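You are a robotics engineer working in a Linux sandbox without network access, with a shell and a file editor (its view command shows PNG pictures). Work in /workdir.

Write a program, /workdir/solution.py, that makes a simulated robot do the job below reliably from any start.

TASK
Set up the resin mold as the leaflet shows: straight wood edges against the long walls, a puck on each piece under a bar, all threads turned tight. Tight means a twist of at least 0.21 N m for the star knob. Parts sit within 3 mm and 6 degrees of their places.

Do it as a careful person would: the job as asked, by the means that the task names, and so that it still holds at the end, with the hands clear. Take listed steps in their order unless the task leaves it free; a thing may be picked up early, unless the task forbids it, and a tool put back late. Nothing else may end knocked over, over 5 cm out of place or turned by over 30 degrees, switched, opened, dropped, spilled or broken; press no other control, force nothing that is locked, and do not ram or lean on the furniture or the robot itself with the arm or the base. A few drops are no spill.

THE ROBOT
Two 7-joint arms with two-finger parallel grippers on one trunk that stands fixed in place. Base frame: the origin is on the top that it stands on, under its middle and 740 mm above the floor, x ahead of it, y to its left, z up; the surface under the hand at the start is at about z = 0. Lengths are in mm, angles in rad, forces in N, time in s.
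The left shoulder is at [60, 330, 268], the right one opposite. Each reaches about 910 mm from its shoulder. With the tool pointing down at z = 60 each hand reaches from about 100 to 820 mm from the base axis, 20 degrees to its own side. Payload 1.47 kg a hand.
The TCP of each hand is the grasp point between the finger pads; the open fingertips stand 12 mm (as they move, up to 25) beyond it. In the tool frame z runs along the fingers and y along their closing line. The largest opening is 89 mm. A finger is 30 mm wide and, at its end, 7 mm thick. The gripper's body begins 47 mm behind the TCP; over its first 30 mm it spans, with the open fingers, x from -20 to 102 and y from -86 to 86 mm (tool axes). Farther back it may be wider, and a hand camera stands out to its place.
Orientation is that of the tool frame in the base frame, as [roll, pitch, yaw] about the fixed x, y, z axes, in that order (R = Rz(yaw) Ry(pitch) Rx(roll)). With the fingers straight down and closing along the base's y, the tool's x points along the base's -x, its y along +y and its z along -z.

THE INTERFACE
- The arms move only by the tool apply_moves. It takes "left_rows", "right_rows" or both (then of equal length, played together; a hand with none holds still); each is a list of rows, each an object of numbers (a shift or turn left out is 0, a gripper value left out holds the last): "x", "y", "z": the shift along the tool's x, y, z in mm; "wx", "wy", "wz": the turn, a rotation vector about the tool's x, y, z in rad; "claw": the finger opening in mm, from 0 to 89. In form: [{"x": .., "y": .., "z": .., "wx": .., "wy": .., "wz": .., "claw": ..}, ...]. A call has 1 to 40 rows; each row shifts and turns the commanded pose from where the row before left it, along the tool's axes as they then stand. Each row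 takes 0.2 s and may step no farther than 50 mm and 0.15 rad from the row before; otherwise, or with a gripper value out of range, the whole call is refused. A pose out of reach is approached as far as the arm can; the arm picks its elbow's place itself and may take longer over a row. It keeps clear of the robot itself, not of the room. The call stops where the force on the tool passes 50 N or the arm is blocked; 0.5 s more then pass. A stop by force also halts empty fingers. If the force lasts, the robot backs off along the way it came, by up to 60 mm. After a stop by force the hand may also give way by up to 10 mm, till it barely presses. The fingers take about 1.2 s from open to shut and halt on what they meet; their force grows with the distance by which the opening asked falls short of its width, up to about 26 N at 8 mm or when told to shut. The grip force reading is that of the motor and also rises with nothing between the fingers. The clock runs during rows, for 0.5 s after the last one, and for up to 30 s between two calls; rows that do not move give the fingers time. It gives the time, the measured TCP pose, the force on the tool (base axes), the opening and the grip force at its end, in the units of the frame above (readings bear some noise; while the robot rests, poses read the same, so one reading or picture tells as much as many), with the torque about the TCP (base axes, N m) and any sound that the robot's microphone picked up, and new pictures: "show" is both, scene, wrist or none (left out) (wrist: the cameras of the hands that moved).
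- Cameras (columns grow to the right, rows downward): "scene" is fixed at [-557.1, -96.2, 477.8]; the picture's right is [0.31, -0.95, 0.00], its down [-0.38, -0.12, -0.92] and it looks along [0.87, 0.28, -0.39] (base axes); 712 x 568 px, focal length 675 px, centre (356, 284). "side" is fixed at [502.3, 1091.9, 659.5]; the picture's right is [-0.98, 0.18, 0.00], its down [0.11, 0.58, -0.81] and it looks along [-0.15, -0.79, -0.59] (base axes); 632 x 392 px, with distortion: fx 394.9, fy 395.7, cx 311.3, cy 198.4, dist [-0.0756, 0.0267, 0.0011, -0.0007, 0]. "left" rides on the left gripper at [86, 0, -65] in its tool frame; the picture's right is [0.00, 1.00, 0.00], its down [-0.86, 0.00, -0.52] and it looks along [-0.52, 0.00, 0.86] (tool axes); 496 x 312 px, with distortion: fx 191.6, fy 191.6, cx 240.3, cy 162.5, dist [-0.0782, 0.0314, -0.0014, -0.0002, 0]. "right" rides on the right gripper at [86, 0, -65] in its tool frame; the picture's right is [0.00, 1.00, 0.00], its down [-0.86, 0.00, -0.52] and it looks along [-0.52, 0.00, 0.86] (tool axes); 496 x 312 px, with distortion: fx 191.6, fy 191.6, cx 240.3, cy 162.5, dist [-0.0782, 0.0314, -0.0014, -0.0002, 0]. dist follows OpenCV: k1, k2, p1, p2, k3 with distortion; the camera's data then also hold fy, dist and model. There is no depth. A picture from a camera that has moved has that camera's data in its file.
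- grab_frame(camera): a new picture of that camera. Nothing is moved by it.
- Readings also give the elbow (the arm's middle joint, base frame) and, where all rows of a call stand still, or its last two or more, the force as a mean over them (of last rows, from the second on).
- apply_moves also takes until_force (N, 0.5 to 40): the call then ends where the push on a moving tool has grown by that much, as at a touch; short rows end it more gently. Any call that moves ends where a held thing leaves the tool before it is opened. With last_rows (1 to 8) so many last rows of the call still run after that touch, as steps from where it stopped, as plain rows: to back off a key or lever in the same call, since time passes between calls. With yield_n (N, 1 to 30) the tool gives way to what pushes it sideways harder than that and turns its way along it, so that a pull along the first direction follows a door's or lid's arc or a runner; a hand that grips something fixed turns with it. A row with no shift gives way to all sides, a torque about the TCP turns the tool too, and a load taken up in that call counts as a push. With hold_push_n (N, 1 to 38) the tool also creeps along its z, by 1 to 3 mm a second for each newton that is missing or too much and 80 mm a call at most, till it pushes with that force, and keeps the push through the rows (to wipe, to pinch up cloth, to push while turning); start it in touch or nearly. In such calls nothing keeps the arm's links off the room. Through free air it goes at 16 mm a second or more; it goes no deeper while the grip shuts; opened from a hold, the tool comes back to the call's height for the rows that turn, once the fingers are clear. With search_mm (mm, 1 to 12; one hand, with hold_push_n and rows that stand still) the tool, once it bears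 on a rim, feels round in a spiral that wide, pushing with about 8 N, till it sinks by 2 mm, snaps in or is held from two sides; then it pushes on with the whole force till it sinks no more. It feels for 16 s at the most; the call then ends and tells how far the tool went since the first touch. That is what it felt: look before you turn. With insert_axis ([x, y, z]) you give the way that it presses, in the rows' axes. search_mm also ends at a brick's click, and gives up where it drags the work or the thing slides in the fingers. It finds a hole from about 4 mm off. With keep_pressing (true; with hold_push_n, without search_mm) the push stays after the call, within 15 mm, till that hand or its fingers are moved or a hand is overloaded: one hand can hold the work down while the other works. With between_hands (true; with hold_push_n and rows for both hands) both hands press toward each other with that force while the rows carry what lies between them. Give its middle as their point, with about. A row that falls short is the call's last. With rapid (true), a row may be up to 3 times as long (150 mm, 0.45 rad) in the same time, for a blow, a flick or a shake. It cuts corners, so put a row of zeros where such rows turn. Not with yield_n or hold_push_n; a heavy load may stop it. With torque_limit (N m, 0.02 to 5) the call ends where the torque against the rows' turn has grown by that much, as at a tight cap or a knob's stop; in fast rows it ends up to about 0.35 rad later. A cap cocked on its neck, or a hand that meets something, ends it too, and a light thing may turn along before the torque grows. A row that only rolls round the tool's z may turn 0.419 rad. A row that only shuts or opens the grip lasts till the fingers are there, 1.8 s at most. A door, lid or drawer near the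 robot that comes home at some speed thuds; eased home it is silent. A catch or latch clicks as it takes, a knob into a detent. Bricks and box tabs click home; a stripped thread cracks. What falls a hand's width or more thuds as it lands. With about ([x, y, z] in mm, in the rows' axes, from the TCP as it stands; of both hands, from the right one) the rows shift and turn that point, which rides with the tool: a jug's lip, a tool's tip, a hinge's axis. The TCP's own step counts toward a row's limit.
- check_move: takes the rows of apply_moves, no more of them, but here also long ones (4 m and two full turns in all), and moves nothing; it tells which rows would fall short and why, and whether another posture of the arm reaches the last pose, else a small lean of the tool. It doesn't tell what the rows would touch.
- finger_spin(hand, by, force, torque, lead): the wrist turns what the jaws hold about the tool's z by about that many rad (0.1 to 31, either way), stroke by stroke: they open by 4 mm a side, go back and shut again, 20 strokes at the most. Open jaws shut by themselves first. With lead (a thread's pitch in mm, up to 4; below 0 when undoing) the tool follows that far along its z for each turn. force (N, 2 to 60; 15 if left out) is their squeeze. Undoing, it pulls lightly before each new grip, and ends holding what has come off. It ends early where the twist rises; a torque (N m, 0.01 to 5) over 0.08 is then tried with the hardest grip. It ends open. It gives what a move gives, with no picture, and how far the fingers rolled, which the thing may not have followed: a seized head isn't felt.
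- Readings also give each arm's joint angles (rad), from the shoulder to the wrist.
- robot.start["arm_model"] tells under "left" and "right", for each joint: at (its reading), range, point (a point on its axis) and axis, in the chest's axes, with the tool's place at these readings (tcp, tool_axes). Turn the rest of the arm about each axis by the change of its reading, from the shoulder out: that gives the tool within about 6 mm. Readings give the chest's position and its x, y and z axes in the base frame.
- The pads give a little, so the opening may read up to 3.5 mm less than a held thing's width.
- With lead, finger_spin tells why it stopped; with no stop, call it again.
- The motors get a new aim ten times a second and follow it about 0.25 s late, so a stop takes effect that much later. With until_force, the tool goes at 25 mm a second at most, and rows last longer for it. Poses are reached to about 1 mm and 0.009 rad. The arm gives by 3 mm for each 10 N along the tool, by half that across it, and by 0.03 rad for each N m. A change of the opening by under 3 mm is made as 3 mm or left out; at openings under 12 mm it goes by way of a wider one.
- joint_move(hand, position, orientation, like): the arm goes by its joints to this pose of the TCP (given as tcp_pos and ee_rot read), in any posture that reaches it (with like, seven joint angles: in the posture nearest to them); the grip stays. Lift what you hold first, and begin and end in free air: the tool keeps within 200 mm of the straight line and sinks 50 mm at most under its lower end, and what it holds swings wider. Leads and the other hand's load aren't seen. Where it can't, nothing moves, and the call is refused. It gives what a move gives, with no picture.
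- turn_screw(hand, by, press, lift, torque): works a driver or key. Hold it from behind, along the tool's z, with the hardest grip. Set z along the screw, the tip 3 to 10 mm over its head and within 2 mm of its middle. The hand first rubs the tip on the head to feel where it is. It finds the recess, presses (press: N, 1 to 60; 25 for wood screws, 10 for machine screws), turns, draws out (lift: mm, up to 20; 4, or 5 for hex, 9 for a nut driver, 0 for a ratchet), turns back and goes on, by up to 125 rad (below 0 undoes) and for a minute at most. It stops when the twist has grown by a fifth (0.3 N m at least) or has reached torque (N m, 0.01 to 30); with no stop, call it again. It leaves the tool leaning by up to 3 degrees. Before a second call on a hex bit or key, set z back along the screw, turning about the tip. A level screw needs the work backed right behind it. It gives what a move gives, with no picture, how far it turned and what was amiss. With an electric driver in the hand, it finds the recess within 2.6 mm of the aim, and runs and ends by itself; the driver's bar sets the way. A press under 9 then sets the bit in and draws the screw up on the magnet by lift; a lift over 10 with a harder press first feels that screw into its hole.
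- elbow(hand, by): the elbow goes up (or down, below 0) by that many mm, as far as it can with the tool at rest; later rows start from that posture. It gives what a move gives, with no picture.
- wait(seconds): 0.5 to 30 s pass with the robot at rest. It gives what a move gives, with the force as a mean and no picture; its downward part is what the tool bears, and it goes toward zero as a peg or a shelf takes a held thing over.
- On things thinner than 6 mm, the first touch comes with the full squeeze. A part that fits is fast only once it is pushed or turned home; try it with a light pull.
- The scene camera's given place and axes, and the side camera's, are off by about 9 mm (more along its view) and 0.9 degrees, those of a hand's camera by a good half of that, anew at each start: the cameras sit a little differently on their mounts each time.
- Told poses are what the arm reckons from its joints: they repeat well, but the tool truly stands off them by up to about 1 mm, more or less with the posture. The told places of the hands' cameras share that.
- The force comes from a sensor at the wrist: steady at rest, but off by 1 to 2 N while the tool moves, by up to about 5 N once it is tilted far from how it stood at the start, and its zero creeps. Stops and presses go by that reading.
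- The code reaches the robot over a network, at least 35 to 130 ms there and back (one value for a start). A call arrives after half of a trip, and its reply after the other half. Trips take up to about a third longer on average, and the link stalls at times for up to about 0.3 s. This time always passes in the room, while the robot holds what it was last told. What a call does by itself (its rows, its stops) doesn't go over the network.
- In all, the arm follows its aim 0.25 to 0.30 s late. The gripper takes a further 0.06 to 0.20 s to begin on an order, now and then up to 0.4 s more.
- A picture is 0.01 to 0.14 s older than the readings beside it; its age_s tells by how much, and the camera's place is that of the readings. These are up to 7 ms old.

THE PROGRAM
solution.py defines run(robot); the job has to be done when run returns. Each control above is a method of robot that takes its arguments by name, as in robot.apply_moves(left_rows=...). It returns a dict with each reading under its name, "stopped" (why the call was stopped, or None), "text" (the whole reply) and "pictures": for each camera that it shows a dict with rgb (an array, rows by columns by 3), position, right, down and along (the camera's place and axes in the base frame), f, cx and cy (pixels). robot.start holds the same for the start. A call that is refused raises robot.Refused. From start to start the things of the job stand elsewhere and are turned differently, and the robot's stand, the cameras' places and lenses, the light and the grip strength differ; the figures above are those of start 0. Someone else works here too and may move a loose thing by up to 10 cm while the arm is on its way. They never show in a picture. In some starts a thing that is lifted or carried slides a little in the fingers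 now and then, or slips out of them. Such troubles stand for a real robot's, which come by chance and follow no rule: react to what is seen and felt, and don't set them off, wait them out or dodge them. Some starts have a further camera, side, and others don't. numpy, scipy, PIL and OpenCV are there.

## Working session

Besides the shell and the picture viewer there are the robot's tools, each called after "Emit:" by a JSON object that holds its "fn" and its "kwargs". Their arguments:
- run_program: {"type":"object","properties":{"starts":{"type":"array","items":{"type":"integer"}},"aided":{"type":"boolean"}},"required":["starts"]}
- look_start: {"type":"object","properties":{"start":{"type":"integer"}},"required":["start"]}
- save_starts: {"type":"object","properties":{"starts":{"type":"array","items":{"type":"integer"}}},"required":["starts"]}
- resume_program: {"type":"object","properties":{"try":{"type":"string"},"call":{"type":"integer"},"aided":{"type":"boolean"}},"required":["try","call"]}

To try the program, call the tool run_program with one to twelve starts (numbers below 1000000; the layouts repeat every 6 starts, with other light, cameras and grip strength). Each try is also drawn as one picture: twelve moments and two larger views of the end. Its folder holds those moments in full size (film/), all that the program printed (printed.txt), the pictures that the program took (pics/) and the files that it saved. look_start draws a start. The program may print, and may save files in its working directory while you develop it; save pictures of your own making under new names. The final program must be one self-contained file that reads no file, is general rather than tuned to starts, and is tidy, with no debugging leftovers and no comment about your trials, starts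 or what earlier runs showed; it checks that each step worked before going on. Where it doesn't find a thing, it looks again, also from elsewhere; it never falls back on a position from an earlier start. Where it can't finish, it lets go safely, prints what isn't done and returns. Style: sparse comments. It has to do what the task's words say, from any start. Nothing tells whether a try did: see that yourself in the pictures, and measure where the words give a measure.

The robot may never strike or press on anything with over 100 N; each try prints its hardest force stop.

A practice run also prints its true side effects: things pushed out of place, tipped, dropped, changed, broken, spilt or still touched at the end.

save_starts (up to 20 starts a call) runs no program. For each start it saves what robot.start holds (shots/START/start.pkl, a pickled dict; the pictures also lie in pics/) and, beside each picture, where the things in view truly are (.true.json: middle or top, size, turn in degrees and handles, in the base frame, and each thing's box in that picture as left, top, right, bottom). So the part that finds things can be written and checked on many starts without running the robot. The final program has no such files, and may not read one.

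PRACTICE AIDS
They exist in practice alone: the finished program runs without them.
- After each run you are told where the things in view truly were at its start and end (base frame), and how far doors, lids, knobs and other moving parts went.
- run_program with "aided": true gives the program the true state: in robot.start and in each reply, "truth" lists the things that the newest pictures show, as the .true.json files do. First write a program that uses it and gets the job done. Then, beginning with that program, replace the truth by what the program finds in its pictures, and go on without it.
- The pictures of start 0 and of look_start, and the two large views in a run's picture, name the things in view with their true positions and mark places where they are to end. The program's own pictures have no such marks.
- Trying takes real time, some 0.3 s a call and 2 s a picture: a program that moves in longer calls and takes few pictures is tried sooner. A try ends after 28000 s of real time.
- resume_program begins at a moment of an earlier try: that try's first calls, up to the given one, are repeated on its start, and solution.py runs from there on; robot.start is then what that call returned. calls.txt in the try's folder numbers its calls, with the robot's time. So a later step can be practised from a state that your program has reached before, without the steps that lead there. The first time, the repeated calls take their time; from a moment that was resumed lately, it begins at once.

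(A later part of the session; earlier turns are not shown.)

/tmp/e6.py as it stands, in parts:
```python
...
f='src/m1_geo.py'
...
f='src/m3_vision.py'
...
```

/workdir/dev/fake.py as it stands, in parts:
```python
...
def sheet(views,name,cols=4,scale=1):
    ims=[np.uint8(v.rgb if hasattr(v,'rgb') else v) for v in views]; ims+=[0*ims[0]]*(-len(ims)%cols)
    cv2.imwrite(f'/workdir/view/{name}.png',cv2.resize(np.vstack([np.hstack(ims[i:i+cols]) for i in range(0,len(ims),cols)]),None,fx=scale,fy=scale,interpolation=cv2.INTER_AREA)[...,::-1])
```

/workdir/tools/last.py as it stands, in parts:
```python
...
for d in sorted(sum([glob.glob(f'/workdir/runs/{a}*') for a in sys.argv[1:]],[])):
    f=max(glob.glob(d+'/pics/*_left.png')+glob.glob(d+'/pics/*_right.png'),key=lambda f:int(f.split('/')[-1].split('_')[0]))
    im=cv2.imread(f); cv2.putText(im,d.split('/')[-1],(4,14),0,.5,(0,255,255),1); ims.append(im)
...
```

View /workdir/view/a.png

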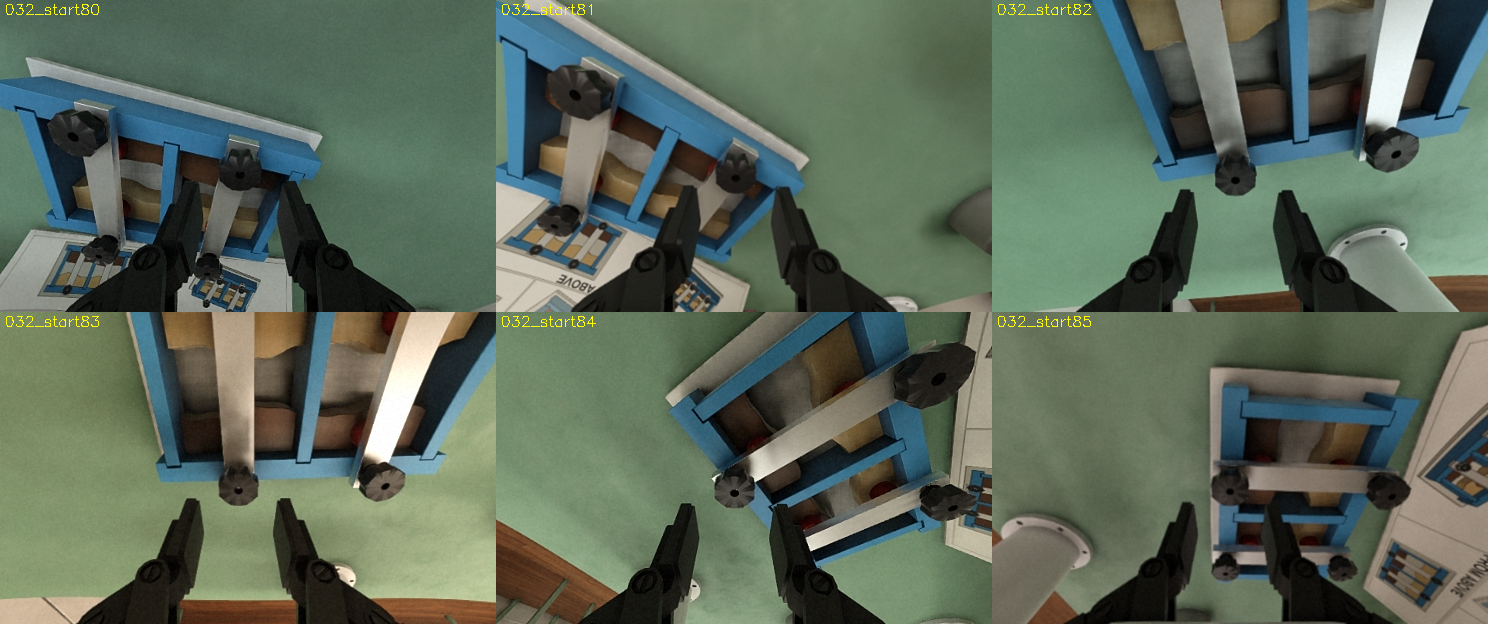

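```bash
cd /workdir; ls runs/032_start85/pics/*.png | sed 's/.*\///' | tr '\n' ' ' | cut -c1-3000 | sed 's/_left.png/L/g; s/_right.png/R/g' | tail -c 700; cat runs/032_start85/pics/842_right.json | tr -d ' \n' | cut -c1-600; sed -n '520,650p' runs/032_start85/calls.txt | awk '{printf "%s:%s:%s ",$1,$2,substr($4,1,1)}'
```

```text
43L 147L 153L 156L 162L 166L 171L 176L 179L 185L 190L 194L 199L 203L 208L 211L 219L 224R 228R 234R 237R 243R 246R 254R 257R 261R 267R 270R 275R 278R 286R 289R 293R 300R 302R 304R 306R 308R 310R 315R 320R 322R 324R 328R 335R 341R 344R 348R 354R 357R 362R 365R 373R 376R 380R 385R 389R 394R 397R 401R 406R 409R 415R 418R 422R 427R 430R 435R 440R 444R 449R 452R 457R 460R 465R 470R 473R 478R 481R 485R 490R 494R 499R 502R 506R 511R 514R 519R 527L 531L 538L 541L 546L 552L 556L 561L 567L 570L 574L 580L 583L 588L 591L 595L 600L 603L 609L 614L 618L 623L 626L 631L 636L 641L 647L 650L 655L 660L 663L 686L 691R 695R 701R 704R 709R 714R 740R 744R 748R 754R 757R 762R 767R 772R 798R 802R 806R 811R 814R 842R 
{"position":[441.0,291.7,199.9],"right":[0.696,-0.718,0.0084],"down":[-0.6184,-0.5935,0.5152],"along":[-0.365,-0.3637,-0.8571],"f":191.6,"cx":240.3,"cy":162.5,"fy":191.6,"dist":[-0.0782,0.0314,-0.0014,-0.0002,0],"model":"radial","age_s":0.038}
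520:1043.0:a 521:1043.0:c 522:1044.5:a 523:1045.3:a 524:1047.8:a 525:1049.5:a 526:1051.3:a 527:1053.0:j 528:1053.9:a 529:1054.0:c 530:1057.1:a 531:1057.9:a 532:1059.8:a 533:1063.8:a 534:1065.2:a 535:1066.9:a 536:1067.7:a 537:1070.3:j 538:1072.9:a 539:1073.8:a 540:1075.6:a 541:1075.7:c 542:1077.2:a 543:1078.0:a 544:1080.5:a 545:1082.2:a 546:1084.0:a 547:1086.5:j 548:1088.1:a 549:1088.2:c 550:1090.5:a 551:1091.3:a 552:1093.4:a 553:1095.3:a 554:1099.7:a 555:1100.9:a 556:1102.5:a 557:1103.4:a 558:1105.5:j 559:1107.2:j 560:1109.2:a 561:1110.0:a 562:1111.9:a 563:1112.0:c 564:1113.5:a 565:1114.3:a 566:1117.0:a 567:1118.4:a 568:1120.5:a 569:1122.6:j 570:1123.5:a 571:1123.6:c 572:1125.6:a 573:1126.5:a 574:1128.4:a 575:1130.5:a 576:1131.9:a 577:1132.9:a 578:1133.8:a 579:1135.5:a 580:1137.6:a 581:1139.1:a 582:1140.1:a 583:1141.0:a 584:1142.7:a 585:1144.9:a 586:1146.4:a 587:1147.4:a 588:1148.3:a 589:1150.0:a 590:1152.1:a 591:1156.2:a 592:1157.7:a 593:1159.3:a 594:1160.2:a 595:1162.9:j 596:1164.8:a 597:1165.6:a 598:1167.5:a 599:1167.6:c 600:1169.0:a 601:1169.9:a 602:1172.5:a 603:1174.2:a 604:1176.0:a 605:1178.4:j 606:1180.0:a 607:1180.2:c 608:1182.2:a 609:1183.1:a 610:1185.2:a 611:1188.1:a 612:1189.7:a 613:1195.0:a 614:1199.2:a 615:1204.5:a 616:1208.7:a 617:1214.0:a 618:1218.2:a 619:1223.5:a 620:1226.5:a 621:1231.8:a 622:1236.4:a 623:1241.7:a 624:1244.7:a 625:1249.9:a 626:1253.4:a 627:1258.5:a 628:1261.3:a 629:1274.1:f 630:1275.7:a 631:1276.5:a 632:1281.1:j 633:1283.5:j 634:1286.0:j 635:1287.9:a 636:1288.7:a 637:1290.6:a 638:1290.7:c 639:1292.2:a 640:1293.0:a 641:1295.5:a 642:1297.2:a 643:1299.2:a 644:1301.4:j 645:1303.1:a 646:1303.2:c 647:1305.5:a 648:1306.3:a 649:1308.4:a 650:1310.8:a 
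```

```bash
cd /workdir; cat > tools/sheet.py <<'E'
import sys,glob,cv2,numpy as np
# sheet.py RUN cols scale n1 n2 a:b -> view/a.png from a plain run's pics/
d=glob.glob(f'/workdir/runs/{sys.argv[1]}*')[0]; cols,sc=int(sys.argv[2]),float(sys.argv[3])
F={int(f.split('/')[-1].split('_')[0]):f for f in glob.glob(d+'/pics/*_left.png')+glob.glob(d+'/pics/*_right.png')}
N=[]
for a in sys.argv[4:]:
    lo,hi=(list(map(int,a.split(':')))*2)[:2]; N+=[n for n in sorted(F) if lo<=n<=hi]
ims=[]
for n in N:
    im=cv2.resize(cv2.imread(F[n]),None,fx=sc,fy=sc,interpolation=cv2.INTER_CUBIC if sc>1 else cv2.INTER_AREA); cv2.putText(im,F[n].split('/')[-1][:-4],(4,14),0,.5,(0,255,255),1); ims.append(im)
ims+=[0*ims[0]]*(-len(ims)%cols)
cv2.imwrite('/workdir/view/a.png',np.vstack([np.hstack(ims[i:i+cols]) for i in range(0,len(ims),cols)]))
E
python tools/sheet.py 032_start85 4 0.9 494 499 514 519 541 546 556 561 567 570 574 595 600 603 609 614 618 623 626 641
```

```text
(no output)
```

View /workdir/view/a.png

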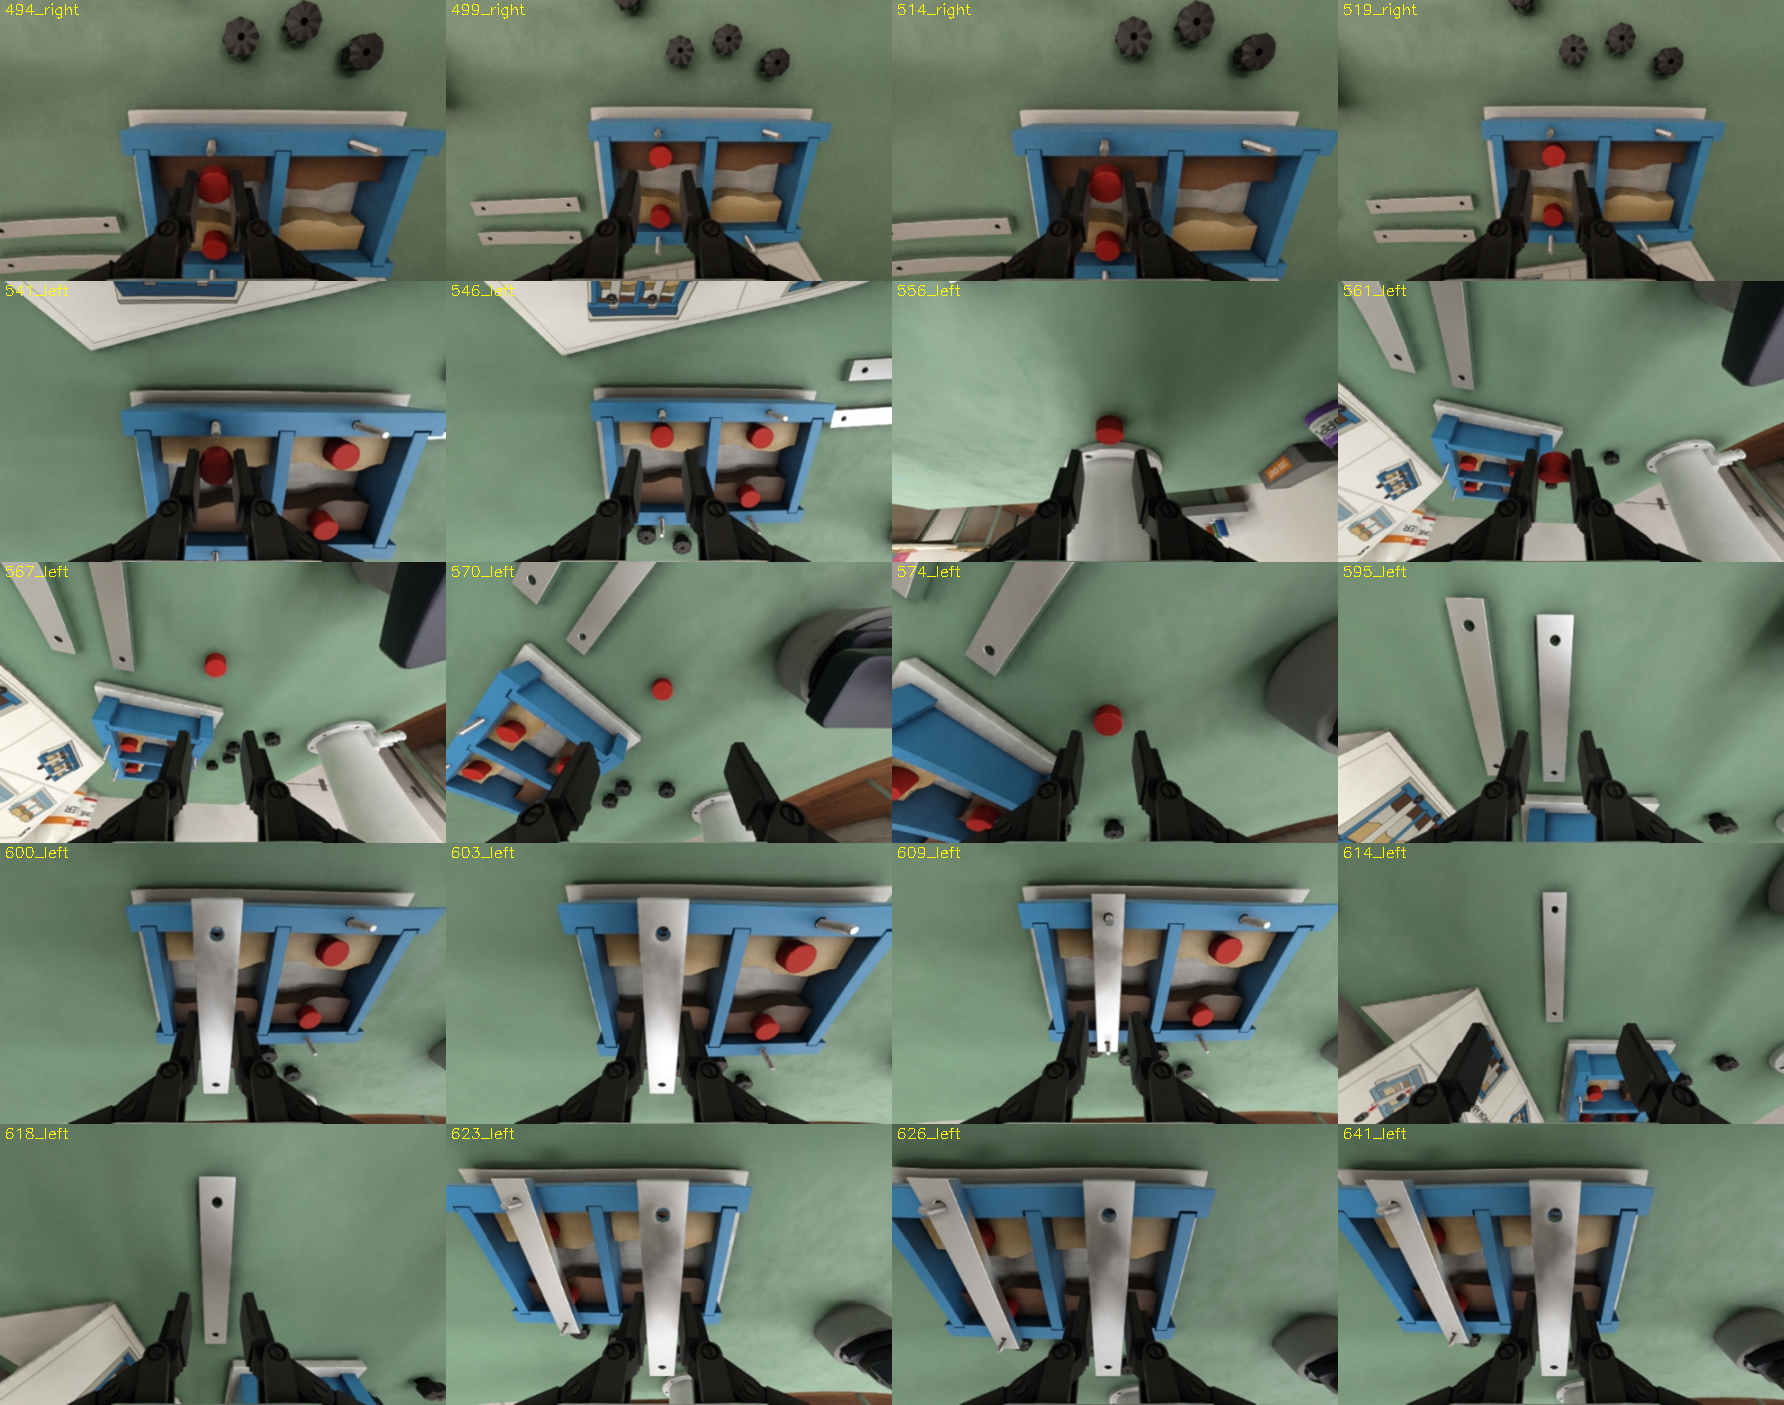

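```bash
cd /workdir; ls; ls runs | tail -20; wc -l src/*.py solution.py
```

```text
dev
final_v1.py
pics
runs
shots
solution.py
src
src_ctx10
src_ctx11
src_ctx5
src_ctx8
start0
tools
view
028_start73
029_start0
029_start1
029_start2
029_start3
029_start4
029_start5
030_start74
030_start75
030_start76
030_start77
030_start78
030_start79
031_start75
032_start80
032_start81
032_start82
032_start83
032_start84
032_start85
   247 src/m1_geo.py
   131 src/m2_kin.py
   397 src/m3_vision.py
   149 src/m4_world.py
   336 src/m5_arm.py
   859 src/m6_job.py
  2097 solution.py
  4216 total
```

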